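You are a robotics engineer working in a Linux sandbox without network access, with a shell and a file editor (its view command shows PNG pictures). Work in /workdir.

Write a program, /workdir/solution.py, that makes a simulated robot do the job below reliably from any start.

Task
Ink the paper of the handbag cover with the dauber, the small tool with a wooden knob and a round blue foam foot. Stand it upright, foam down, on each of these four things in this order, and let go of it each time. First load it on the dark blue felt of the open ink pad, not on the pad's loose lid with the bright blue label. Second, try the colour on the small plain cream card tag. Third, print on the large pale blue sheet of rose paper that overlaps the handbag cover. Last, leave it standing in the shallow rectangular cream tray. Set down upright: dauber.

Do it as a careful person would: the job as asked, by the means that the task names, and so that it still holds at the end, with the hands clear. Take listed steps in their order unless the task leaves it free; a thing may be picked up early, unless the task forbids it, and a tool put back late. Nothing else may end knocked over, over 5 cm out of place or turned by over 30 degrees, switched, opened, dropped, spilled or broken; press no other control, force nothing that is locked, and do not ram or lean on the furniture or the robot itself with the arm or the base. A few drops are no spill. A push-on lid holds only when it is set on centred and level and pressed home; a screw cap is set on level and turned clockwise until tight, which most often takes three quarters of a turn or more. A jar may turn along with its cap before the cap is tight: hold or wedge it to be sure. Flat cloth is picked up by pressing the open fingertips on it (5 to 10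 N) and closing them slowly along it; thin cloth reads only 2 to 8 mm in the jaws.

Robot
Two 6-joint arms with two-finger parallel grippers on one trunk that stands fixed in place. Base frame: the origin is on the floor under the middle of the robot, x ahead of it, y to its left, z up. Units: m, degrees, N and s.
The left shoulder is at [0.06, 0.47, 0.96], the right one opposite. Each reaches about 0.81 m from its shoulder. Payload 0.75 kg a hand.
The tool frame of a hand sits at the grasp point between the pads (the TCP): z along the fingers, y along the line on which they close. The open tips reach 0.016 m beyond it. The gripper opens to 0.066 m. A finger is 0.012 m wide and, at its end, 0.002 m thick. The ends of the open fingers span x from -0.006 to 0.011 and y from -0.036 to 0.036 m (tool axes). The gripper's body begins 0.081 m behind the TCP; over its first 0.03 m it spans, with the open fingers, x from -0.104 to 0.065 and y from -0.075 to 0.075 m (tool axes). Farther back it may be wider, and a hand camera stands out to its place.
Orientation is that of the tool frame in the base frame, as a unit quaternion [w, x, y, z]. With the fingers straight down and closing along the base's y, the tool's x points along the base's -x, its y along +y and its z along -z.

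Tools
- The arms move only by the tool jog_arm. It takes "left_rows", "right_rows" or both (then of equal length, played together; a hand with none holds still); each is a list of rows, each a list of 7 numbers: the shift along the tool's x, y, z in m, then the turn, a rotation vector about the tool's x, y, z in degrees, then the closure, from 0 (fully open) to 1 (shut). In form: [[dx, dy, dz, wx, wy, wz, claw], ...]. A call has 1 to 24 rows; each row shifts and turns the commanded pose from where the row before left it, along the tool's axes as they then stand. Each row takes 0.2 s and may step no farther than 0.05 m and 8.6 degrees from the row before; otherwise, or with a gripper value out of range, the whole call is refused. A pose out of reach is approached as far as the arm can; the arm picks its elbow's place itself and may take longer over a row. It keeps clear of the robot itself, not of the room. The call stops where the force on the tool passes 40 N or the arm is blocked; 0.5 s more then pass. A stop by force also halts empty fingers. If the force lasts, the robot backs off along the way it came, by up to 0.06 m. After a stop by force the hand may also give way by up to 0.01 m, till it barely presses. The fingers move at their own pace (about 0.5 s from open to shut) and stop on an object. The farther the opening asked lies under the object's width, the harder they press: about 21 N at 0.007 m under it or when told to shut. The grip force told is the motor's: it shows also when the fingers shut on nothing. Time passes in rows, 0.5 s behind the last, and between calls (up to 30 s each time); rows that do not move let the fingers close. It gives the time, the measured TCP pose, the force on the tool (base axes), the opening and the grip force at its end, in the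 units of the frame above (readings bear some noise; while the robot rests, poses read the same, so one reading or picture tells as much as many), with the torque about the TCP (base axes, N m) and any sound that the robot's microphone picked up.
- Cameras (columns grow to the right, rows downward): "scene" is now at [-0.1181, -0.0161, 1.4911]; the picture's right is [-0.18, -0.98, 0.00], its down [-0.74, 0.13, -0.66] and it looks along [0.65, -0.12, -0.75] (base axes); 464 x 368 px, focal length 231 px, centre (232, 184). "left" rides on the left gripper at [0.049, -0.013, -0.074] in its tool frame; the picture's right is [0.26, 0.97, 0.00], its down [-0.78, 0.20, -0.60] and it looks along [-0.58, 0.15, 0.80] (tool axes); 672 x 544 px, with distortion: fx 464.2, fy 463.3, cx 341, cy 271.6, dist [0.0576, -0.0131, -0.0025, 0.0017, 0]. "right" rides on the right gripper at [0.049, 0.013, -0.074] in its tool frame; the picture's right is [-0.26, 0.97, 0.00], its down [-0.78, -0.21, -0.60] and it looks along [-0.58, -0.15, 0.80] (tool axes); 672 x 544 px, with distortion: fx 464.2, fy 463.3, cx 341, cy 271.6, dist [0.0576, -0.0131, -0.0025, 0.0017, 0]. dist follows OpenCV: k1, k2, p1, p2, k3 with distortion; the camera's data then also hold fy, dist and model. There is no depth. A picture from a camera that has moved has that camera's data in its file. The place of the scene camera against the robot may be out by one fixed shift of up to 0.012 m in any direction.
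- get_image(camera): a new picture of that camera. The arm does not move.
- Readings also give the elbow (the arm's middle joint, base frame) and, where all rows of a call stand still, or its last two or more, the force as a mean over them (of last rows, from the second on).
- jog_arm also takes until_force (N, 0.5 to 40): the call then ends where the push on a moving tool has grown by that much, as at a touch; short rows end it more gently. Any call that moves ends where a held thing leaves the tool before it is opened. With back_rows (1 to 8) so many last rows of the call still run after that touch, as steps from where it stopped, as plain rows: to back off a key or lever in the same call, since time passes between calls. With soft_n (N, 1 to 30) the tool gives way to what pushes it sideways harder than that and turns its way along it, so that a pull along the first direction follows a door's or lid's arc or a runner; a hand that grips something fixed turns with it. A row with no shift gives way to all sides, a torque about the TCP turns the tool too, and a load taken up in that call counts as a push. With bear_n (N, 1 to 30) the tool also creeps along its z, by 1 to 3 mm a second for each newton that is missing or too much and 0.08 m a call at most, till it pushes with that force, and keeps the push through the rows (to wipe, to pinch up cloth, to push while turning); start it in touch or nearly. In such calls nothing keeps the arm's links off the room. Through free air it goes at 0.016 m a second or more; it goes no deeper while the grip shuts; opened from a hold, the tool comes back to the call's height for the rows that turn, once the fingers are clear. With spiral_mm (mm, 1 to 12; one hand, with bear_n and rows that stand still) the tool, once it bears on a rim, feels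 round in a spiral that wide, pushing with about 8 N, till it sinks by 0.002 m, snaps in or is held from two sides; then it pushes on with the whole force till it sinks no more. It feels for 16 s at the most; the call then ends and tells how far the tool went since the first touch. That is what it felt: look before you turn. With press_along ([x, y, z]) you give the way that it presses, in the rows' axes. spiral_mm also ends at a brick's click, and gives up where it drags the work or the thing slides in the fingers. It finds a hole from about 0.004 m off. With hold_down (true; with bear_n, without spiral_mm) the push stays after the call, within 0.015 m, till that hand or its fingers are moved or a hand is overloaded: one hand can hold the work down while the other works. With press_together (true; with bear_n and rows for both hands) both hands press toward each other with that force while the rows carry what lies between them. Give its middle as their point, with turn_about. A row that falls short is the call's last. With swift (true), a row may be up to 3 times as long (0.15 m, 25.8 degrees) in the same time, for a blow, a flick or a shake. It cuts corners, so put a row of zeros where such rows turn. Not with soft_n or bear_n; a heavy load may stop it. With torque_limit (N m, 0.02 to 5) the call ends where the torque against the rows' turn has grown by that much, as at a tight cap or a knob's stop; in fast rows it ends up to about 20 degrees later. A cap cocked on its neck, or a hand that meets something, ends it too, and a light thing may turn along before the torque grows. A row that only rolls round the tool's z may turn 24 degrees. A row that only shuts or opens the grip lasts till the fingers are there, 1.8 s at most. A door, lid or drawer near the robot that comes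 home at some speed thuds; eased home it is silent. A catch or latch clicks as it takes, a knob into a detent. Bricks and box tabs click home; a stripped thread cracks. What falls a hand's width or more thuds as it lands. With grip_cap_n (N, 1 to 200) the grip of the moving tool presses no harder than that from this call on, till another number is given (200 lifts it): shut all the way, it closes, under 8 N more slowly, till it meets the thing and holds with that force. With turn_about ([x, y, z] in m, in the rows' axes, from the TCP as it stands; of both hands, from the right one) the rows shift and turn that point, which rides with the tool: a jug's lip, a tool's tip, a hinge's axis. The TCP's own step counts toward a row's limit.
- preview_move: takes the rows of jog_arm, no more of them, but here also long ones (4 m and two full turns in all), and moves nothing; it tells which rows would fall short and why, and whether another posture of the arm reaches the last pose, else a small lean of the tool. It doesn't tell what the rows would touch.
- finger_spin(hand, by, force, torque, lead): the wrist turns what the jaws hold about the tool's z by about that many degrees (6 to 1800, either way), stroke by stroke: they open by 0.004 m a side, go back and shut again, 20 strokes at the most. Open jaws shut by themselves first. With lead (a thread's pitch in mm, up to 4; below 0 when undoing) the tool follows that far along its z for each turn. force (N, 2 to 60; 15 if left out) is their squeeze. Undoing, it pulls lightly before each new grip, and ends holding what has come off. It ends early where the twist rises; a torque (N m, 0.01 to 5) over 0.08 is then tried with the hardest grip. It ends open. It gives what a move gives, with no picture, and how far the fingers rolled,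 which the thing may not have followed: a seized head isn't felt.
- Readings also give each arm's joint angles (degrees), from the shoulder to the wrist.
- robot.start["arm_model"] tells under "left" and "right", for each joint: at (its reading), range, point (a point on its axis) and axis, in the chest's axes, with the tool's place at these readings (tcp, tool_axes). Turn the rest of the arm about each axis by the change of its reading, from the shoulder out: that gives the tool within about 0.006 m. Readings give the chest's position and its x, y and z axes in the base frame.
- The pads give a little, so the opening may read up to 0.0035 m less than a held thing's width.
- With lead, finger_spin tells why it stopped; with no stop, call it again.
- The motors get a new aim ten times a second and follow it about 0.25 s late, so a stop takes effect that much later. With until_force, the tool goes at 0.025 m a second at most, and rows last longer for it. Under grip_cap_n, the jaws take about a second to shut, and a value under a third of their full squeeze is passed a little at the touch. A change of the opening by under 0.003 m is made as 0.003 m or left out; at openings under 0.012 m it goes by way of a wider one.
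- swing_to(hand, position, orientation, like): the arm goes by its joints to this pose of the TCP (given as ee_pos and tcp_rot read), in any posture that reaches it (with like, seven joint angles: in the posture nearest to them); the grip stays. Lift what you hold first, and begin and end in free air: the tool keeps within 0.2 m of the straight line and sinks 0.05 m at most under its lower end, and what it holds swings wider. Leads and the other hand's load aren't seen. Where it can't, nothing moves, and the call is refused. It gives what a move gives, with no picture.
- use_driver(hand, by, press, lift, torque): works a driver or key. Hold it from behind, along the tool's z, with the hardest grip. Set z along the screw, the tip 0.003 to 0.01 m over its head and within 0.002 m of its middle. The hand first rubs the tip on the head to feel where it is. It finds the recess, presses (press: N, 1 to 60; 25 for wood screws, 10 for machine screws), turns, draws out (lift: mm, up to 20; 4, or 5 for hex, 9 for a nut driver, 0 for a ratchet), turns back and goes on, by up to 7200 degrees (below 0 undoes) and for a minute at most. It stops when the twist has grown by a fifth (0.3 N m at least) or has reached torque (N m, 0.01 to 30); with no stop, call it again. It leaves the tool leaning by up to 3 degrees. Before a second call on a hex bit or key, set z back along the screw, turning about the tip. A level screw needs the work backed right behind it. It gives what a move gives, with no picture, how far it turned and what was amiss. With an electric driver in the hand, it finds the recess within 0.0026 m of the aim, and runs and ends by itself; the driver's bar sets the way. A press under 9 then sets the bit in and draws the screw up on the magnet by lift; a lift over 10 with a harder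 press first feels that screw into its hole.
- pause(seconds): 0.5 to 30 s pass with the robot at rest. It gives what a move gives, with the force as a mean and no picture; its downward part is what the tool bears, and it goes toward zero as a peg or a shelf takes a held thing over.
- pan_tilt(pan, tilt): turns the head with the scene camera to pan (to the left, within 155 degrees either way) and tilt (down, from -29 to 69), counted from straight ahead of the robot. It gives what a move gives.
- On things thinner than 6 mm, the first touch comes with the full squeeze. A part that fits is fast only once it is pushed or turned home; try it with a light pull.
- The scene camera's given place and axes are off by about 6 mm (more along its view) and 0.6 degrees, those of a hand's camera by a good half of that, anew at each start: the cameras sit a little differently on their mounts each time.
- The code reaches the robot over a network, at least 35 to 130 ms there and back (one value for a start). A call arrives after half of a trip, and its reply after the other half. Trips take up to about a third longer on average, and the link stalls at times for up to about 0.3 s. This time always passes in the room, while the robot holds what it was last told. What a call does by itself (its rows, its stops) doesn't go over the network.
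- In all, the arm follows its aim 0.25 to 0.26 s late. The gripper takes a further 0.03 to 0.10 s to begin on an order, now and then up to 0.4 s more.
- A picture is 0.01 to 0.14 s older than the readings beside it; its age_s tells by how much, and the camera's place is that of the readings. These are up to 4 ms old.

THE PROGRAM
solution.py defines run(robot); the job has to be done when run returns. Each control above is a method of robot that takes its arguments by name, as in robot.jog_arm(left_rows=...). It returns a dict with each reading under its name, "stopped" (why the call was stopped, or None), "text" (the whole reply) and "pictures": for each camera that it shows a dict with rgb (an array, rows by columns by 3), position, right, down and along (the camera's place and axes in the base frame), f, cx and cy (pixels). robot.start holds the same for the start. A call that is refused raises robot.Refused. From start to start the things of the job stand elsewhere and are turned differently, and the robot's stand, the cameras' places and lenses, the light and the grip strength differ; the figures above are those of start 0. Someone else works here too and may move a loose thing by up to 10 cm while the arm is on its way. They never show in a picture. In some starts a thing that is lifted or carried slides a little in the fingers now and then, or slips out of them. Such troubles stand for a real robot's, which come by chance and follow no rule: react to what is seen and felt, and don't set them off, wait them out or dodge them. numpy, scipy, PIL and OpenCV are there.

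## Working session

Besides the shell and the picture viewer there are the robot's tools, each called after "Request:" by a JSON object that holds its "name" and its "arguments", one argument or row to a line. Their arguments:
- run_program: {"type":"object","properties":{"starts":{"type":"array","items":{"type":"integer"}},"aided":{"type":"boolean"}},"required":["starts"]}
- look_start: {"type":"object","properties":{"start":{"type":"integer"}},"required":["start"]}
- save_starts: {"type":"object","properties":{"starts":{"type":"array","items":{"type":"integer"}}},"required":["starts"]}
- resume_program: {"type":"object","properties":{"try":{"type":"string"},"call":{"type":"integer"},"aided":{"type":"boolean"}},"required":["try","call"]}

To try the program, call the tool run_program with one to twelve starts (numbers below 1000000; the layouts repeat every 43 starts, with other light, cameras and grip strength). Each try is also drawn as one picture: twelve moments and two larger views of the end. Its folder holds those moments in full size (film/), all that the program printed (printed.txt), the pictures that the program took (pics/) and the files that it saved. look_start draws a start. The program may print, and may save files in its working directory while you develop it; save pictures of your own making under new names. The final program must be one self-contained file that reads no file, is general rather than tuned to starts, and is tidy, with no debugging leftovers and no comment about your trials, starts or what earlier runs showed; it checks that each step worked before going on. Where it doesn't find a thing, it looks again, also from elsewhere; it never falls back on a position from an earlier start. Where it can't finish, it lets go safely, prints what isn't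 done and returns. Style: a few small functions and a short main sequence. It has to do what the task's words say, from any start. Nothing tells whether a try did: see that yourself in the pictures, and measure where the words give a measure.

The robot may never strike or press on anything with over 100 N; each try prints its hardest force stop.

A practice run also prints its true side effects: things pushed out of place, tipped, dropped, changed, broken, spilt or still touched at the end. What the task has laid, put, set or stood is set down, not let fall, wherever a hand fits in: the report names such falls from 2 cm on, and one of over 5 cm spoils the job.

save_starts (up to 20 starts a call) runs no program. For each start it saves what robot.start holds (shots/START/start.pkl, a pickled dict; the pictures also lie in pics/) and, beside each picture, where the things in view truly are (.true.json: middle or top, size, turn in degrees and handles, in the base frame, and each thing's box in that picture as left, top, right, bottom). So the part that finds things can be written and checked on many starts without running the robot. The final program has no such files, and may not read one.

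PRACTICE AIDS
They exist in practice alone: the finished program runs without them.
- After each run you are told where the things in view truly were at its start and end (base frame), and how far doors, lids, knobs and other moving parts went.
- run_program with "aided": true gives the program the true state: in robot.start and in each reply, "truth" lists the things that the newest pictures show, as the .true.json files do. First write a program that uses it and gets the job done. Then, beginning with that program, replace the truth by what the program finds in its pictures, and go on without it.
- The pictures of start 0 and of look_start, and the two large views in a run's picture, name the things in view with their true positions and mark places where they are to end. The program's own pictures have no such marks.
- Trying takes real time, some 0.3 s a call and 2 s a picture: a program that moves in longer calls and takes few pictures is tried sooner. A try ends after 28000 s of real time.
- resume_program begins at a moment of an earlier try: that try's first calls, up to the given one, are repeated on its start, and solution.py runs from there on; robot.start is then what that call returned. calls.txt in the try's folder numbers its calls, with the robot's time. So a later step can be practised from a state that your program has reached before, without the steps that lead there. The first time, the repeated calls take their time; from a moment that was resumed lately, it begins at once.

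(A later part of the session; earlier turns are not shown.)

View /workdir/tmp/a.png

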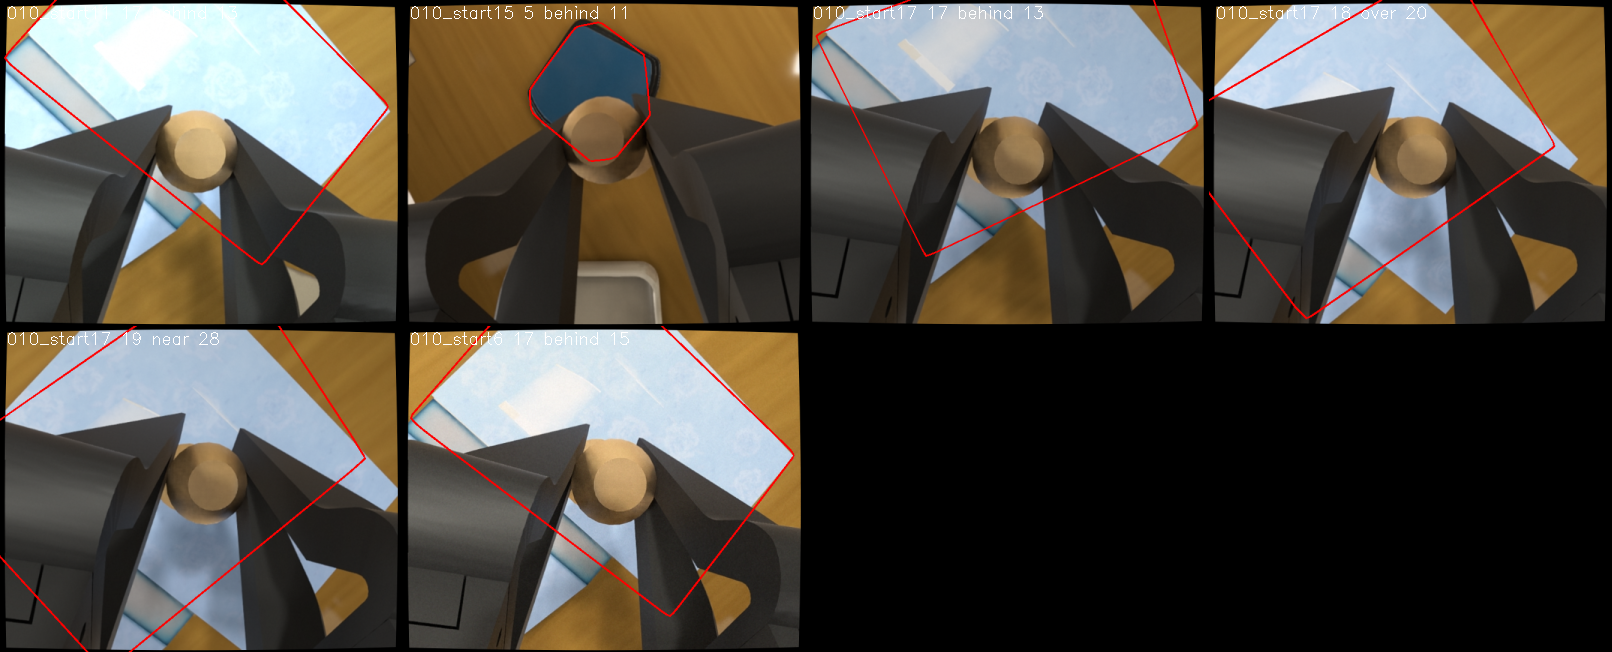

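```bash
cd /workdir && wc -l core.py && cat core.py
```

```text
542 core.py
"""Stand the dauber on the ink pad, the tag, the rose paper and in the tray, in that order."""
from collections import namedtuple

import cv2
import numpy as np
from scipy.optimize import minimize
from scipy.spatial.transform import Rotation

UP = np.array([0.0, 0.0, 1.0])
TABLE = 0.75
KNOB = 0.053
CARRY = TABLE + KNOB + 0.045
MIDDLE = np.array([0.38, 0.0, TABLE])
LEANS = (35, 42, 49)
RING = np.array([[np.cos(a), np.sin(a), 0] for a in np.radians(np.arange(0, 360, 10))])
# The dauber's wooden part as (height over the foam's sole, radius).
PROFILE = np.array([[6, 16.2], [12, 16.2], [17, 6.8], [29, 6.2], [47, 11.6], [57, 12.6], [66, 6.5]]) / 1000
# Corners of a finger in tool axes; y counts from its inner face.
FINGER = np.array([[-6, 0, 17], [11, 0, 17], [11, 5, 17], [24, 45, -35], [-50, 0, -40], [28, 0, -45], [-30, 50, -40]]) / 1000

# sides: the outline, as its distance from the middle (mm) in eight directions;
# rim, floor: the heights of that outline and of the standing surface;
# low, high: bounds on log(red / green), log(green) and log(blue / green), counted from the table's.
Kind = namedtuple("Kind", "sides rim floor low high")
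KINDS = {
    "pad": Kind((44, 41, 39, 41, 44, 33, 39, 33), 0.012, 0.012, (-2.0, -1.5, 0.80), (-0.52, -0.03, 2.0)),
    "tag": Kind((45, 49, 25, 49) * 2, 0.000, 0.000, (-0.32, -0.45, 0.46), (-0.08, 0.85, 0.78)),
    "paper": Kind((105, 126, 74, 126) * 2, 0.001, 0.001, (-0.62, -0.25, 0.66), (-0.20, 2.00, 1.15)),
    "tray": Kind((65, 72, 45, 72) * 2, 0.025, 0.003, (-0.36, -0.65, 0.46), (-0.08, 2.00, 0.85)),
}
Spot = namedtuple("Spot", "pos angle share")
Dauber = namedtuple("Dauber", "knob axis")


class Trouble(Exception):
    """A step did not work out."""


def turn(vector):
    return cv2.Rodrigues(np.asarray(vector, float))[0]


def turn_between(first, second):
    return Rotation.from_matrix(second @ first.T).as_rotvec()


def apart(first, second):
    return np.linalg.norm((first - second)[..., :2], axis=-1)


def at_height(pos, height):
    return np.r_[pos[:2], height]


def level(vector):
    return at_height(vector, 0) / np.hypot(*vector[:2])


# ---------------------------------------------------------------- seeing

class View:
    """An undistorted picture, with its colours measured against the table's."""

    def __init__(self, picture, arm=None):
        self.origin, self.focal = np.array(picture["position"]), picture["f"]
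        lens = np.array([[self.focal, 0, picture["cx"]], [0, picture.get("fy", self.focal), picture["cy"]], [0, 0, 1]])
        self.matrix = lens @ np.array([picture["right"], picture["down"], picture["along"]])
        rgb = cv2.undistort(picture["rgb"], lens, np.array(picture.get("dist", [0.0] * 5)))
        red, green, blue = cv2.split(np.log(cv2.GaussianBlur(rgb.astype(np.float32), (0, 0), self.focal / 500) + 6))
        self.tint = np.dstack([red - green, green, blue - green])
        ochre = self.within((0.05, 0, -3), (0.6, 9, -0.6))
        self.tint -= np.median(self.tint[ochre], axis=0) if ochre.any() else 0
        self.table = self.within((-0.2, -1.0, -0.5), (0.3, 1.0, 0.2))
        self.unlike_wood = np.minimum(np.abs(self.tint[..., 2] - 0.38), 0.7)
        self.unlike_wood[~self.within((-0.8, -0.55, -9), (0.3, 9, 9))] = 0.5
        self.hidden = (rgb.max(axis=2) == 0).astype(np.uint8)
        if arm:
            for side in (1, -1):
                self.hide(arm.pos + (FINGER + [0, arm.width / 2, 0]) * [1, side, 1] @ arm.axes.T)
            if arm.holding():
                self.hide(arm.pos + 0.015 * RING)

    def within(self, low, high):
        return np.all((self.tint > low) & (self.tint < high), axis=2)

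    def project(self, points):
        pixels = (points - self.origin) @ self.matrix.T
        return pixels[..., :2] / np.maximum(pixels[..., 2:], 1e-3)

    def hide(self, points):
        cv2.fillConvexPoly(self.hidden, cv2.convexHull(self.project(points.reshape(-1, 3)).astype(np.int32)), 1)

    def sample(self, image, points):
        return cv2.remap(image.astype(np.float32), self.project(points).astype(np.float32), None, cv2.INTER_LINEAR)


def level_grid(centre, radius, step):
    x, y = np.meshgrid(*[np.arange(-int(radius / step), int(radius / step) + 1) * step] * 2)
    return centre + np.dstack([x, y, 0 * x])


def beyond(offsets, kind, angle):
    """How far offsets from a turned thing's middle lie outside its outline."""
    normals = angle + np.radians(np.arange(0, 360, 45))
    return (offsets[..., :2] @ [np.cos(normals), np.sin(normals)] - np.array(kind.sides) / 1000).max(axis=-1)


def find_spot(view, name, near, radius, least=0.25, angle=None):
    """Match a thing's outline to its colour within a radius of a place; what is hidden has no say."""
    kind, step = KINDS[name], 0.001 + radius / 150
    unsure = (view.hidden > 0) | (view.unlike_wood < 0.15) | view.within((-0.5, -9, 0.2), (0.1, -0.45, 1.0))
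    votes = np.where(view.within(kind.low, kind.high) & (view.hidden == 0), 1, np.where(unsure & ~view.table, 0, -1))
    half = max(kind.sides) / 1000 + 0.022
    grid = level_grid(near + UP * (kind.rim - kind.floor), radius + half, step)
    votes, far = view.sample(votes, grid), apart(grid, near) / radius
    matches = []
    for angle in np.radians(np.arange(0, 360, 8)) if angle is None else angle + np.radians(np.arange(-8, 9, 4)):
        outside = beyond(level_grid(0, half, step), kind, angle)
        inner = np.clip(0.5 - outside / 0.012, 0, 1)
        around = 4.0 * ((outside > 0.010) & (outside < 0.017))
        share = (cv2.filter2D(votes, -1, inner) - cv2.filter2D(np.maximum(votes, 0), -1, around)) / inner.sum()
        rank = np.where(far < 1, share - 0.05 * far ** 2, -np.inf)
        at = np.unravel_index(rank.argmax(), rank.shape)
        matches.append((rank[at], Spot(at_height(grid[at], near[2]), angle, share[at])))
    spot = max(matches, key=lambda match: match[0])[1]
    seen = np.abs(votes[beyond(grid - spot.pos, kind, spot.angle) < 0]).mean()
    return spot if spot.share > max(least, 0.5 * seen - 0.1) else None


def find_room(view):
    """A bare place on the table that both hands reach, well away from everything."""
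    step = 0.004
    grid = level_grid(MIDDLE, 0.2, step)
    room = step * cv2.distanceTransform((view.sample(view.table, grid) > 0.5).astype(np.uint8), cv2.DIST_L2, 5)
    rank = np.where(apart(grid, MIDDLE) < 0.12, np.minimum(room, 0.06) - 0.1 * apart(grid, MIDDLE), -1)
    at = np.unravel_index(rank.argmax(), rank.shape)
    if room[at] < 0.03:
        raise Trouble("there is no room on the table")
    return grid[at]


def rings(dauber):
    """The circles that bound the wooden part, one for each corner of its profile."""
    across = np.linalg.svd(dauber.axis[None])[2][1:]
    return dauber.knob + (PROFILE[:, :1, None] - KNOB) * dauber.axis + PROFILE[:, 1:, None] * (RING[:, :2] @ across)


def fit_dauber(view, guess):
    """Slide and tilt the dauber's outline onto the wood's edges; gives how well it fits, and the pose."""
    middle = guess.knob - 0.015 * guess.axis
    zoom = np.linalg.norm(middle - view.origin) / view.focal / 0.0004
    shift = 128 - zoom * view.project(middle)
    patch = cv2.warpAffine(view.unlike_wood, np.c_[zoom * np.eye(2), shift], (256, 256), borderValue=0.4)
    ray = (guess.knob - view.origin) / (guess.knob - view.origin)[2]

    def pose(x):
        return Dauber(guess.knob + 0.004 * np.r_[x[:2], 0] + 0.008 * x[2] * ray, turn(0.07 * np.r_[x[3:], 0]) @ guess.axis)

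    def outline(x):
        mask = np.zeros(patch.shape, np.uint8)
        pixels = ((zoom * view.project(rings(pose(x))) + shift) * 16).astype(np.int32)
        for k in range(len(pixels) - 1):
            cv2.fillConvexPoly(mask, cv2.convexHull(pixels[k:k + 2].reshape(-1, 2)), 1, shift=4)
        return mask

    def climb(x, evidence):
        return minimize(lambda x: 0.004 * x[2:] @ x[2:] - cv2.sumElems(evidence * outline(x))[0], x, method="Nelder-Mead",
                        options={"initial_simplex": np.vstack([x, x + np.eye(5)]), "xatol": 0.05, "fatol": 0.001}).x

    def edges(width):
        return (cv2.GaussianBlur(patch, (0, 0), width) - patch) / 50 / width

    def quality(x):
        mask = outline(x)
        rim = mask > cv2.erode(mask, None)
        if not rim.any():
            return 0
        outward = -np.array(np.gradient(cv2.GaussianBlur(mask.astype(np.float32), (0, 0), 2)))[:, rim]
        rise = np.array(np.gradient(cv2.GaussianBlur(patch, (0, 0), blur / 3)))[:, rim]
        crisp = np.clip((rise * outward).sum(axis=0) / (np.hypot(*outward) + 1e-6) * blur / 0.1, 0, 1)
        return crisp.mean() * (patch[mask > 0] < 0.19).mean() - 0.01 * x[2:] @ x[2:]

    blur = max(3.0, 1.5 * zoom)
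    area = np.clip((0.19 - patch) / 0.06, -1, 1) / 6000
    x = max((climb(climb(np.zeros(5), rough), edges(blur)) for rough in (area, edges(2 * blur))), key=quality)
    return quality(x), pose(x)


def dauber_fits(view, near, radius):
    """Fits to the knob-sized patches of wood within a radius of a place, the best first."""
    step = 0.002
    grid = level_grid(near, radius + 0.02, step)
    wood = view.sample(view.unlike_wood < 0.17, grid)
    blob = cv2.GaussianBlur(wood, (0, 0), 0.006 / step) - cv2.GaussianBlur(wood, (0, 0), 0.018 / step)
    peaks = (blob == cv2.dilate(blob, np.ones((9, 9)))) & (blob > 0.12) & (apart(grid, near) < radius)
    knobs = grid[peaks][np.argsort(-blob[peaks])[:int(3 + 40 * radius)]]
    return sorted((fit_dauber(view, Dauber(knob, UP)) for knob in knobs), key=lambda fit: -fit[0])


def find_dauber(view, near, radius):
    return next((dauber for quality, dauber in dauber_fits(view, near, radius) if quality > 0.68), None)


# ---------------------------------------------------------------- moving

def tool_axes(heading, lean):
    """Fingers leaning toward a heading (degrees); the camera is on top for a positive lean."""
    return turn(UP * np.radians(heading)) @ turn([0, -np.radians(lean), 0]) @ np.diag([1.0, -1.0, -1.0])


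class Arm:
    def __init__(self, robot, name):
        self.robot, self.name = robot, name
        self.side = 1 if name == "right" else -1
        self.model = {key: np.array(value, float) for key, value in robot.start["arm_model"][name].items()}
        self.chest = np.array(robot.start["chest position"])
        self.shoulder = self.chest + self.model["point"][1]
        self.home = np.array([0.36, -0.52 * self.side, 1.0])
        self.lag = np.zeros((2, 7))
        self.closure = 0.0
        self.read(robot.start)
        self.aim = self.pos, self.axes

    def read(self, reply):
        self.pos = np.array(reply[self.name + "_ee_pos"])
        self.axes = Rotation.from_quat(np.roll(reply[self.name + "_tcp_rot"], -1)).as_matrix()
        self.joints = np.array(reply[self.name + "_joint angles"])
        self.force = np.array(reply[self.name + "_force"])
        self.width = reply[self.name + "_gripper_width"]

    def look(self):
        return View(self.robot.get_image(camera=self.name)["pictures"][self.name], self)

    def holding(self):
        return self.closure == 1 and self.width > 0.007

    def forward(self, joints):
        """Tool position, tool axes and Jacobian (per degree) at these joint angles."""
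        spin, shift, hinges, pivots = np.eye(3), self.chest, [], []
        for axis, point, angle in zip(self.model["axis"], self.model["point"], joints - self.model["at"]):
            hinges.append(spin @ axis)
            pivots.append(shift + spin @ point)
            spin = spin @ turn(axis * np.radians(angle))
            shift = pivots[-1] - spin @ point
        pos = shift + spin @ self.model["tcp"]
        jacobian = np.radians(np.hstack([np.cross(hinges, pos - np.array(pivots)), hinges]).T)
        return pos, spin @ self.model["tool_axes"].T, jacobian

    def inverse(self, pos, axes, joints):
        """The joint angles near the given ones that reach a pose, or None."""
        for _ in range(40):
            at, facing, jacobian = self.forward(joints)
            miss = np.r_[pos - at, turn_between(facing, axes)]
            if np.abs(miss).max() < 1e-4:
                low, high = self.model["range"].T
                return joints if np.all((joints > low - 0.1) & (joints < high + 0.1)) else None
            step = np.linalg.lstsq(jacobian, miss, rcond=1e-6)[0]
            joints = joints + step / max(1, np.abs(step).max() / 15)
        return None

    def posture(self, pos, axes):
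        """Elbow-up joint angles for a pose, or None."""
        wrist = pos - 0.2 * axes[:, 2] - self.shoulder
        bearing = np.arctan2(wrist[1], wrist[0])
        bend = 2 * np.degrees(np.arccos(min(np.linalg.norm(wrist) / 0.606, 1)))
        pitch = bend / 2 - np.degrees(np.arctan2(wrist[2], np.hypot(*wrist[:2])))
        forearm = turn(UP * bearing) @ turn([0, np.radians(pitch), 0])
        a, b, c = Rotation.from_matrix(forearm.T @ axes @ turn([0, -np.pi / 2, 0])).as_euler("XYX", degrees=True)
        guess = [self.side * np.degrees(bearing), 78.7 + pitch - bend, 0, bend + 11.3, self.side * a, b, self.side * c]
        return self.inverse(pos, axes, np.array(guess)) if bend > 10 else None

    def facing(self, pos, lean):
        """Tool axes for work at a place: turned inward, the more so the nearer it is."""
        dx, dy = pos[:2] - self.shoulder[:2]
        inward = np.interp(np.hypot(dx, dy), [0.25, 0.6], [70, 20])
        return tool_axes(np.degrees(np.arctan2(dy, dx)) + self.side * inward, lean)

    def reaches(self, place, lean):
        pos = at_height(place, CARRY) + 0.02 * level(place - self.shoulder)
        return self.posture(pos, self.facing(pos, lean)) is not None

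    def swing(self, pos, axes):
        joints = self.posture(pos, axes)
        if joints is None:
            raise Trouble("a place is out of reach")
        quaternion = np.roll(Rotation.from_matrix(axes).as_quat(), 1)
        self.read(self.robot.swing_to(hand=self.name, position=list(pos), orientation=list(quaternion), like=list(joints)))
        self.aim = pos, axes

    def play(self, aims):
        rows = []
        for pos, axes in aims:
            at, facing = self.aim
            shift, spin = pos - at, turn_between(facing, axes)
            count = int(max(np.linalg.norm(shift) / 0.048, np.linalg.norm(spin) / 0.145)) + 1
            for k in range(count):
                here = turn(spin * k / count) @ facing
                rows.append([*(shift @ here / count), *np.degrees(spin @ here / count), self.closure])
            self.aim = pos, axes
        for first in range(0, len(rows), 24):
            reply = self.robot.jog_arm(**{self.name + "_rows": rows[first:first + 24]})
            self.read(reply)
            if reply["stopped"]:
                self.aim = self.pos, self.axes
                raise Trouble(reply["stopped"])

    def move(self, pos, axes=None, speed=0.12):
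        """Go along a straight line, leading each joint by the lag that it has shown in that direction."""
        axes = self.axes if axes is None else axes
        shift, spin = pos - self.pos, turn_between(self.axes, axes)
        count = int(max(np.linalg.norm(shift) / (0.2 * speed), np.linalg.norm(spin) / 0.1)) + 1
        joints = self.inverse(self.pos, self.axes, self.joints)
        aimed = self.inverse(*self.aim, joints)
        lag = np.zeros(7) if aimed is None else joints - aimed
        aims, run = [], np.zeros(7)
        for k in range(1, count + 1):
            ahead = self.inverse(self.pos + shift * k / count, turn(spin * k / count) @ self.axes, joints)
            if ahead is None:
                raise Trouble("a place is out of reach")
            step = ahead - joints
            run = np.where(run * step > 0, run + step, step)
            lag = np.where(np.abs(run) > 0.1, np.where(run > 0, *self.lag), lag)
            aims.append(self.forward(ahead - lag)[:2])
            joints = ahead
        self.play(aims)
        seen = np.clip(self.joints - (joints - lag), -4, 4) * [1, 1, 0, 1, 0, 0, 0]
        self.lag[0] = np.where(run > 0.3, seen, self.lag[0])
        self.lag[1] = np.where(run < -0.3, seen, self.lag[1])

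    def settle(self, pos, axes=None, speed=0.06, tolerance=0.003):
        """Move, and make up for what the joints fall short."""
        for _ in range(3):
            self.move(pos, axes, speed)
            if np.linalg.norm(self.pos - pos) < tolerance:
                break

    def travel(self, pos, axes):
        """Go to a pose over the top of the things on the table."""
        if apart(self.pos, pos) > 0.08:
            if self.pos[2] < 0.88:
                self.move(at_height(self.pos, 0.92))
            if pos[2] < 0.92:
                self.move(at_height(pos, 0.92), axes, 0.2)
        self.move(pos, axes, 0.2 if pos[2] > 0.92 else 0.12)

    def park(self):
        if np.linalg.norm(self.pos - self.home) > 0.05:
            self.travel(self.home, self.facing(self.home, LEANS[0]))

    def grip(self, width):
        self.closure = float(np.clip(1 - width / 0.066, 0, 1))
        self.play([self.aim] * 3)

    def wake(self):
        """Turn the camera to the top, out of the scene camera's way, and feel the joints' lag both ways."""
        self.swing(self.home, self.facing(self.home, LEANS[0]))
        self.move(self.home + [0.08, 0.1 * self.side, -0.05])
        self.move(self.home)

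    def lower_to_touch(self, expected):
        """Step down until the surface holds the hand back and bears on it, near the expected height."""
        self.move(self.pos - 0.01 * UP, speed=0.03)
        free, slack = self.force[2], self.pos[2] - self.aim[0][2]
        while self.aim[0][2] + slack > expected - 0.035:
            self.play([(self.aim[0] - 0.003 * UP, self.aim[1])] * 2)
            if self.force[2] > free + 5 and self.pos[2] - self.aim[0][2] > slack + 0.003:
                return
        raise Trouble("no surface was felt")


# ---------------------------------------------------------------- the job

class Job:
    def __init__(self, robot):
        self.robot = robot
        self.arms = [Arm(robot, "left"), Arm(robot, "right")]
        self.places, self.dauber, self.sole = {}, None, None

    def use(self, arm):
        for other in self.arms:
            if other is not arm:
                other.park()
        return arm

    def scene(self):
        return View(self.robot.get_image(camera="scene")["pictures"]["scene"])

    def views(self, places):
        """Hand pictures from above: of the given places, then of the whole table."""
        sweep = [np.array([x, y, TABLE]) for y in (-0.45, -0.27, -0.09, 0.09, 0.27, 0.45) for x in (0.33, 0.5, 0.66)]
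        for place in [*places, *sweep]:
            arm = self.use(min(self.arms, key=lambda arm: apart(arm.shoulder, place)))
            axes = arm.facing(place, LEANS[0])
            pos = at_height(place, 0.96) - 0.08 * level(axes[:, 2])
            if arm.posture(pos, axes) is not None:
                arm.grip(0.066)
                arm.travel(pos, axes)
                yield arm.look(), place

    def locate(self, name):
        self.use(None)
        floor = TABLE + KINDS[name].floor
        spot = find_spot(self.scene(), name, at_height(MIDDLE - [0.08, 0, 0], floor), 0.52)
        if spot is None:
            spots = (find_spot(view, name, at_height(place, floor), 0.2, 0.5) for view, place in self.views([]))
            spot = next(filter(None, spots), None)
        if spot is None:
            raise Trouble(f"the {name} was not found")
        self.places[name] = spot.pos

    def locate_dauber(self):
        self.use(None)
        fits = dauber_fits(self.scene(), at_height(MIDDLE - [0.08, 0, 0], TABLE + KNOB), 0.52)
        for view, place in self.views([dauber.knob for _, dauber in fits[:4]]):
            self.dauber = find_dauber(view, at_height(place, TABLE + KNOB), 0.2)
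            if self.dauber:
                return
        raise Trouble("the dauber was not found")

    def plan(self, name):
        """The hand, its lean and where it takes the dauber: to the thing, or to the table for the other hand."""
        for direct, place in ((True, self.places[name]), (False, MIDDLE)):
            for lean in LEANS:
                for arm in sorted(self.arms, key=lambda arm: apart(arm.shoulder, place) + apart(arm.pos, self.dauber.knob) / 2):
                    if arm.reaches(self.dauber.knob, lean) and arm.reaches(place, lean):
                        return self.use(arm), lean, direct
        raise Trouble("the dauber is out of reach")

    def pick(self, arm, lean):
        """Close in on the knob along the fingers, looking again at each stop, then grip and lift."""
        arm.grip(0.05)
        for back in (0.11, 0.045):
            for _ in range(3):
                last, axes = self.dauber.knob, arm.facing(self.dauber.knob, lean)
                arm.travel(last - back * axes[:, 2], axes)
                self.dauber = find_dauber(arm.look(), last, 0.15)
                if self.dauber is None:
                    raise Trouble("the dauber is not where it was")
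                if apart(self.dauber.knob, last) < back / 4:
                    break
        arm.settle(self.dauber.knob, axes)
        self.sole = (self.dauber.knob - arm.pos) @ arm.axes * [1, 0, 1] - KNOB * self.dauber.axis @ arm.axes
        self.dauber = None
        arm.grip(0)
        if not 0.014 < arm.width < 0.028:
            raise Trouble("the knob is not in the fingers")
        arm.settle(at_height(arm.pos, CARRY), axes, tolerance=0.006)

    def carry(self, arm, lean, name):
        """Bring the dauber up to a thing until the hand camera shows it just ahead."""
        shortfalls = [0.05, 0.12, -0.02]
        for _ in range(6):
            last = self.places[name]
            axes = arm.facing(last, lean)
            pos = at_height(last, CARRY) - shortfalls[0] * level(axes[:, 2])
            arm.move(np.maximum(pos, [0.23, -1, 0]), axes)
            spot = find_spot(arm.look(), name, last, 0.14)
            if spot and apart(spot.pos, last) < 0.045 and shortfalls[0] == 0.05:
                return spot
            if spot:
                self.places[name], shortfalls = spot.pos, [0.05, 0.12, -0.02]
            else:
                shortfalls = np.roll(shortfalls, -1)
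        del self.places[name]
        raise Trouble(f"the {name} is not where it was")

    def line_up(self, arm, lean, name, spot):
        """Centre the foam just over a thing, by what shows of it round the fingers."""
        axes = arm.facing(spot.pos, lean)
        for height in (CARRY, spot.pos[2] + KNOB + 0.025):
            arm.settle(at_height(spot.pos - axes @ self.sole, height), axes, tolerance=0.005)
            spot = find_spot(arm.look(), name, spot.pos, 0.015, -1, spot.angle)
            if spot is None:
                raise Trouble(f"the {name} is not under the dauber")
        return spot.pos

    def set_down(self, arm, lean, place):
        """Lower the foam onto a place until it bears, let go and draw back."""
        axes = arm.facing(place, lean)
        stand = place - axes @ self.sole
        arm.settle(stand + 0.025 * UP, axes, tolerance=0.0025)
        arm.lower_to_touch(stand[2])
        self.dauber = Dauber(arm.pos, UP)
        arm.grip(0.05)
        arm.move(arm.pos - 0.11 * axes[:, 2], axes, 0.08)

    def rest(self, arm, lean):
        """Stand the dauber on bare table, where either hand can take it."""
        place = find_room(self.scene())
        arm.move(at_height(place, CARRY), arm.facing(place, lean))
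        self.set_down(arm, lean, place)

    def stands_on(self, arm, name):
        view = arm.look()
        self.dauber = find_dauber(view, self.dauber.knob, 0.04)
        if self.dauber is None:
            return False
        sole = self.dauber.knob - KNOB * self.dauber.axis
        view.hide(rings(self.dauber))
        spot = find_spot(view, name, sole, 0.05, 0.15)
        if spot is None:
            return False
        self.places[name] = at_height(spot.pos, TABLE + KINDS[name].floor)
        return beyond(sole - spot.pos, KINDS[name], spot.angle) < -0.014 and apart(sole, spot.pos) < 0.03

    def try_step(self, name):
        """Move the dauber once; tells whether it now stands on the thing."""
        if name not in self.places:
            self.locate(name)
        if self.dauber is None:
            self.locate_dauber()
        arm, lean, direct = self.plan(name)
        self.pick(arm, lean)
        if not direct:
            self.rest(arm, lean)
            return False
        spot = self.carry(arm, lean, name)
        self.set_down(arm, lean, self.line_up(arm, lean, name, spot))
        return self.stands_on(arm, name)


def run(robot):
    job = Job(robot)
    for arm in job.arms:
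        arm.wake()
    view = job.scene()
    todo = ["pad", "tag", "paper", "tray"]
    for name in todo:
        spot = find_spot(view, name, at_height(MIDDLE - [0.08, 0, 0], TABLE + KINDS[name].floor), 0.52)
        if spot:
            job.places[name] = spot.pos
    for _ in range(9):
        try:
            if job.try_step(todo[0]):
                todo.pop(0)
        except (Trouble, robot.Refused) as trouble:
            print(f"On the way to the {todo[0]}: {trouble}")
            break
        if not todo:
            break
    job.use(None)
    print(f"Not done: {', '.join(todo)}" if todo else "Done")
```

```bash
cd /workdir && cat devwrap.py && cat show.py && cat tools.py && ls runs tmp
```

```text
# ======== development logging only ========
import pickle as _pk, traceback as _tb, time as _tm
_LOG=[]; _S={'t':0,'truth':None,'out':None,'tag':''}
def _say(*a): print('%6.1f'%_S['t'],*a,file=_S['out'],flush=True)
def _f(x):
    if isinstance(x,np.ndarray) and x.shape==(3,): return '('+' '.join('%.0f'%(v*1000) for v in x)+')'
    if isinstance(x,np.ndarray): return '.'
    if isinstance(x,Arm): return x.name
    if isinstance(x,tuple): return '['+' '.join(_f(v) for v in x)+']'
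    if isinstance(x,(float,np.floating)): return '%.3f'%x
    if isinstance(x,(View,Job)): return ''
    return str(x)
def _true(n):
    for t in _S['truth'] or []:
        if t['name']==n and 'centre' in t and not(n=='card tag' and t['centre'][1]<-.3): return t
_NM={'pad':'ink pad','tag':'card tag','paper':'rose paper','tray':'scrap tray'}
class _R:
    def __init__(s,r): s.r=r; s.start=r.start; s.Refused=r.Refused
    def __getattr__(s,n):
        def f(**k):
            o=getattr(s.r,n)(**k)
            _S['t']=o.get('time_s',_S['t'])
            if n=='get_image':
                _S['truth']=o.get('truth'); _S['pic']=o['pictures'][k['camera']]
                _LOG.append([k['camera'],_S['pic'],_S['truth'],None,[]])
                d=_true('ink dauber'); _say('PIC',len(_LOG)-1,k['camera'],'true dauber',(_f(np.array(d['centre'])),d['tilt']) if d else '')
            if o.get('stopped'): _say('STOPPED',o['text'][:300])
            if 'sound' in o.get('text','').lower(): _say('SOUND',[l for l in o['text'].split('\n') if 'sound' in l.lower()])
            return o
        return f
def _wrap(o,n,kind):
    g=o[n] if isinstance(o,dict) else getattr(o,n)
    def f(*a,**k):
        if kind=='step': _say('>>',n,*map(_f,a))
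        r=g(*a,**k)
        if kind=='see':
            _say('  ',n,*map(_f,a),'->',_f(r) if n!='dauber_fits' else ' '.join(_f(x) for x in r[:2])); _LOG[-1][4].append((n,[x for x in a[1:]],tuple(r) if isinstance(r,tuple) else [(q,tuple(d)) for q,d in r] if isinstance(r,list) else r))
        if kind=='arm':
            A=a[0]; _say('  ',A.name,n,_f(a[1]) if len(a)>1 else '','at',_f(A.pos),'err',_f(A.pos-a[1]) if n=='move' else '','F',A.force,'w',A.width,np.round(A.lag[:,[0,1,3]].ravel(),1) if n=='move' else '')
        if kind=='look': _LOG[-1][3]=(a[0].pos,a[0].axes,a[0].width,a[0].holding())
        if n=='stands_on':
            d=_true('ink dauber'); t=_true(_NM.get(a[2]))
            e=_f(np.array(d['centre'])-t['centre']) if d and t else ''
            _say('RESULT',a[2],r,e,d['tilt'] if d else ''); _S.setdefault('res',[]).append(f"{a[2]}:{int(r)}{e}")
        return r
    if isinstance(o,dict): o[n]=f
    else: setattr(o,n,f)
for _n in('find_spot','dauber_fits','find_room'): _wrap(globals(),_n,'see')
for _n in('move','grip','lower_to_touch','swing'): _wrap(Arm,_n,'arm')
_wrap(Arm,'look','look')
for _n in [n for n in vars(Job) if not n.startswith('_') and n not in('use','views')]: _wrap(Job,_n,'step')
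_run=run
def run(robot):
    _S['out']=open('out.txt','w'); _S['res']=[]; _LOG.clear()
    try: _run(_R(robot))
    except Exception: _say(_tb.format_exc()); print('CRASH',_tb.format_exc()[-400:])
    finally:
        print(' '.join(_S['res']),'t',_S['t'])
        _pk.dump([(c,p,tr,a,[(n,[tuple(x) if isinstance(x,tuple) else x for x in ar],r) for n,ar,r in L]) for c,p,tr,a,L in _LOG],open('log.pkl','wb'))
import sys,pickle,numpy as np,cv2
from tools import grid
import core as C
from types import SimpleNamespace as NS
def load(run): return pickle.load(open(f'/workdir/runs/{run}/log.pkl','rb'))
def view(e):
    c,p,tr,a,L=e
    return C.View(p,NS(pos=a[0],axes=a[1],width=a[2],holding=lambda:a[3]) if a else None)
def und(p):
    K=np.array([[p['f'],0,p['cx']],[0,p.get('fy',p['f']),p['cy']],[0,0,1]])
    return cv2.undistort(p['rgb'],K,np.array(p.get('dist',[0.]*5)))
def box(im,v,name,pos,ang,col):
    k=C.KINDS[name]; g=C.level_grid(0,.15,.001); P=g[C.beyond(g,k,ang)<0]+pos+C.UP*(k.rim-k.floor)
    cv2.polylines(im,[cv2.convexHull(v.project(P).astype(np.int32))],True,col,2)
def daub(im,v,d,col):
    m=np.zeros(im.shape[:2],np.uint8); R=C.rings(C.Dauber(*d))
    for k in range(len(R)-1): cv2.fillConvexPoly(m,cv2.convexHull(v.project(R[k:k+2].reshape(-1,3)).astype(np.int32)),1)
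    cv2.drawContours(im,cv2.findContours(m,cv2.RETR_LIST,cv2.CHAIN_APPROX_NONE)[0],-1,col,1)
def draw(e,label='',scale=.6):
    v=view(e); im=und(e[1])
    for n,ar,r in e[4]:
        if n=='find_spot' and r: box(im,v,ar[0],r[0],r[1],(255,0,0))
        if n=='dauber_fits' and r: daub(im,v,r[0][1],(255,0,0)); label+=' %.2f'%r[0][0]
    im=cv2.resize(im,None,fx=scale,fy=scale,interpolation=cv2.INTER_AREA) if e[0]!='scene' else im
    cv2.putText(im,label,(6,18),0,.55,(255,255,255),1); return im
if __name__=='__main__':
    ims=[]
    for a in sys.argv[1:]:
        run,idx=a.split(':'); L=load(run)
        for i in map(int,idx.split(',')): ims.append(draw(L[i],f'{run[4:]} #{i%len(L)}'))
    grid(ims,4,'/workdir/tmp/a.png')
import pickle, json, numpy as np, cv2
from PIL import Image
def start(s): return pickle.load(open(f'/workdir/shots/{s}/start.pkl','rb'))
def truth(s,c='scene'): return json.load(open(f'/workdir/shots/{s}/pics/000_{c}.true.json'))['things']
def grid(ims,n,out):
    h=max(i.shape[0] for i in ims); w=max(i.shape[1] for i in ims)
    R=(len(ims)+n-1)//n
    G=np.zeros((R*h,n*w,3),np.uint8)
    for k,i in enumerate(ims): G[k//n*h:k//n*h+i.shape[0],k%n*w:k%n*w+i.shape[1]]=i
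    Image.fromarray(G).save(out)
def project(p,P):
    P=np.asarray(P,float); d=P-np.asarray(p['position'])
    x=d@np.asarray(p['right']); y=d@np.asarray(p['down']); z=d@np.asarray(p['along'])
    x=x/z; y=y/z
    if 'dist' in p:
        k1,k2,p1,p2,k3=p['dist']; r=x*x+y*y; s=1+k1*r+k2*r*r+k3*r**3
        x,y=x*s+2*p1*x*y+p2*(r+2*x*x), y*s+p1*(r+2*y*y)+2*p2*x*y
    return np.stack([p['f']*x+p['cx'],p.get('fy',p['f'])*y+p['cy']],-1)
def rect(p,x0=0.15,x1=0.95,y0=-0.7,y1=0.55,res=0.002,z=0.75):
    X,Y=np.meshgrid(np.arange(x1,x0,-res),np.arange(y1,y0,-res),indexing='ij')
    uv=project(p,np.stack([X,Y,np.full_like(X,z)],-1)).astype(np.float32)
    return cv2.remap(p['rgb'],uv[...,0],uv[...,1],cv2.INTER_CUBIC)
from scipy.spatial.transform import Rotation as Rot
def pose(r,h):
    q=r[h+'_tcp_rot']; return np.array(r[h+'_ee_pos']),Rot.from_quat([q[1],q[2],q[3],q[0]])
def ori(az,tilt,up=False):
    a,t=np.radians([az,tilt]); z=np.array([np.sin(t)*np.cos(a),np.sin(t)*np.sin(a),-np.cos(t)])
    y=np.array([-np.sin(a),np.cos(a),0])*(-1 if up else 1)
    return Rot.from_matrix(np.c_[np.cross(y,z),y,z])
def ray(p,uv):
    K=np.array([[p['f'],0,p['cx']],[0,p.get('fy',p['f']),p['cy']],[0,0,1]])
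    n=cv2.undistortPoints(np.array(uv,float).reshape(-1,1,2),K,np.array(p.get('dist',[0]*5),float)).reshape(-1,2)
    d=np.c_[n,np.ones(len(n))]@np.array([p['right'],p['down'],p['along']])
    return d/np.linalg.norm(d,axis=1)[:,None]
def fk(m,q):
    R=Rot.identity(); t=np.zeros(3)
    for a,p,at,v in zip(m['axis'],m['point'],m['at'],q):
        r=Rot.from_rotvec(np.array(a)*np.radians(v-at)); p=np.array(p)
        t=t+R.apply(p-r.apply(p)); R=R*r
    return R.apply(m['tcp'])+t+[0,0,.96], R*Rot.from_matrix(np.array(m['tool_axes']).T)
import glob
def dataset(pattern='runs/00[78]_start*'):
    for d in sorted(glob.glob(pattern)):
        log=pickle.load(open(d+'/log.pkl','rb')); leg=-1
        for t,c,p,tr,a in log:
            if t=='scene': leg+=1
            yield d.split('start')[1],leg,t,c,p,tr,a
def thing(tr,n):
    L=[t for t in tr if t['name']==n and not (n=='card tag' and t['centre'][1]<-.3)]
    return L[0] if L else None
runs:
002_start1
004_start10
005_start10
006_start10
007_start10
007_start9
008_start0
008_start1
008_start12
008_start2
008_start3
008_start4
008_start5
008_start7
009_start6
010_start11
010_start13
010_start14
010_start15
010_start16
010_start17
010_start6
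010_start8

tmp:
a.png
b.png
fan.py
fm.py
g0.png
g4.png
g8.png
r0.png
r12.png
r24.png
replay_d.py
replay_s.py
t_d.py
t_d2.py
t_d3.py
t_hand.py
t_scene.py
v1.py
v2.py
w1.py
w2.py
```

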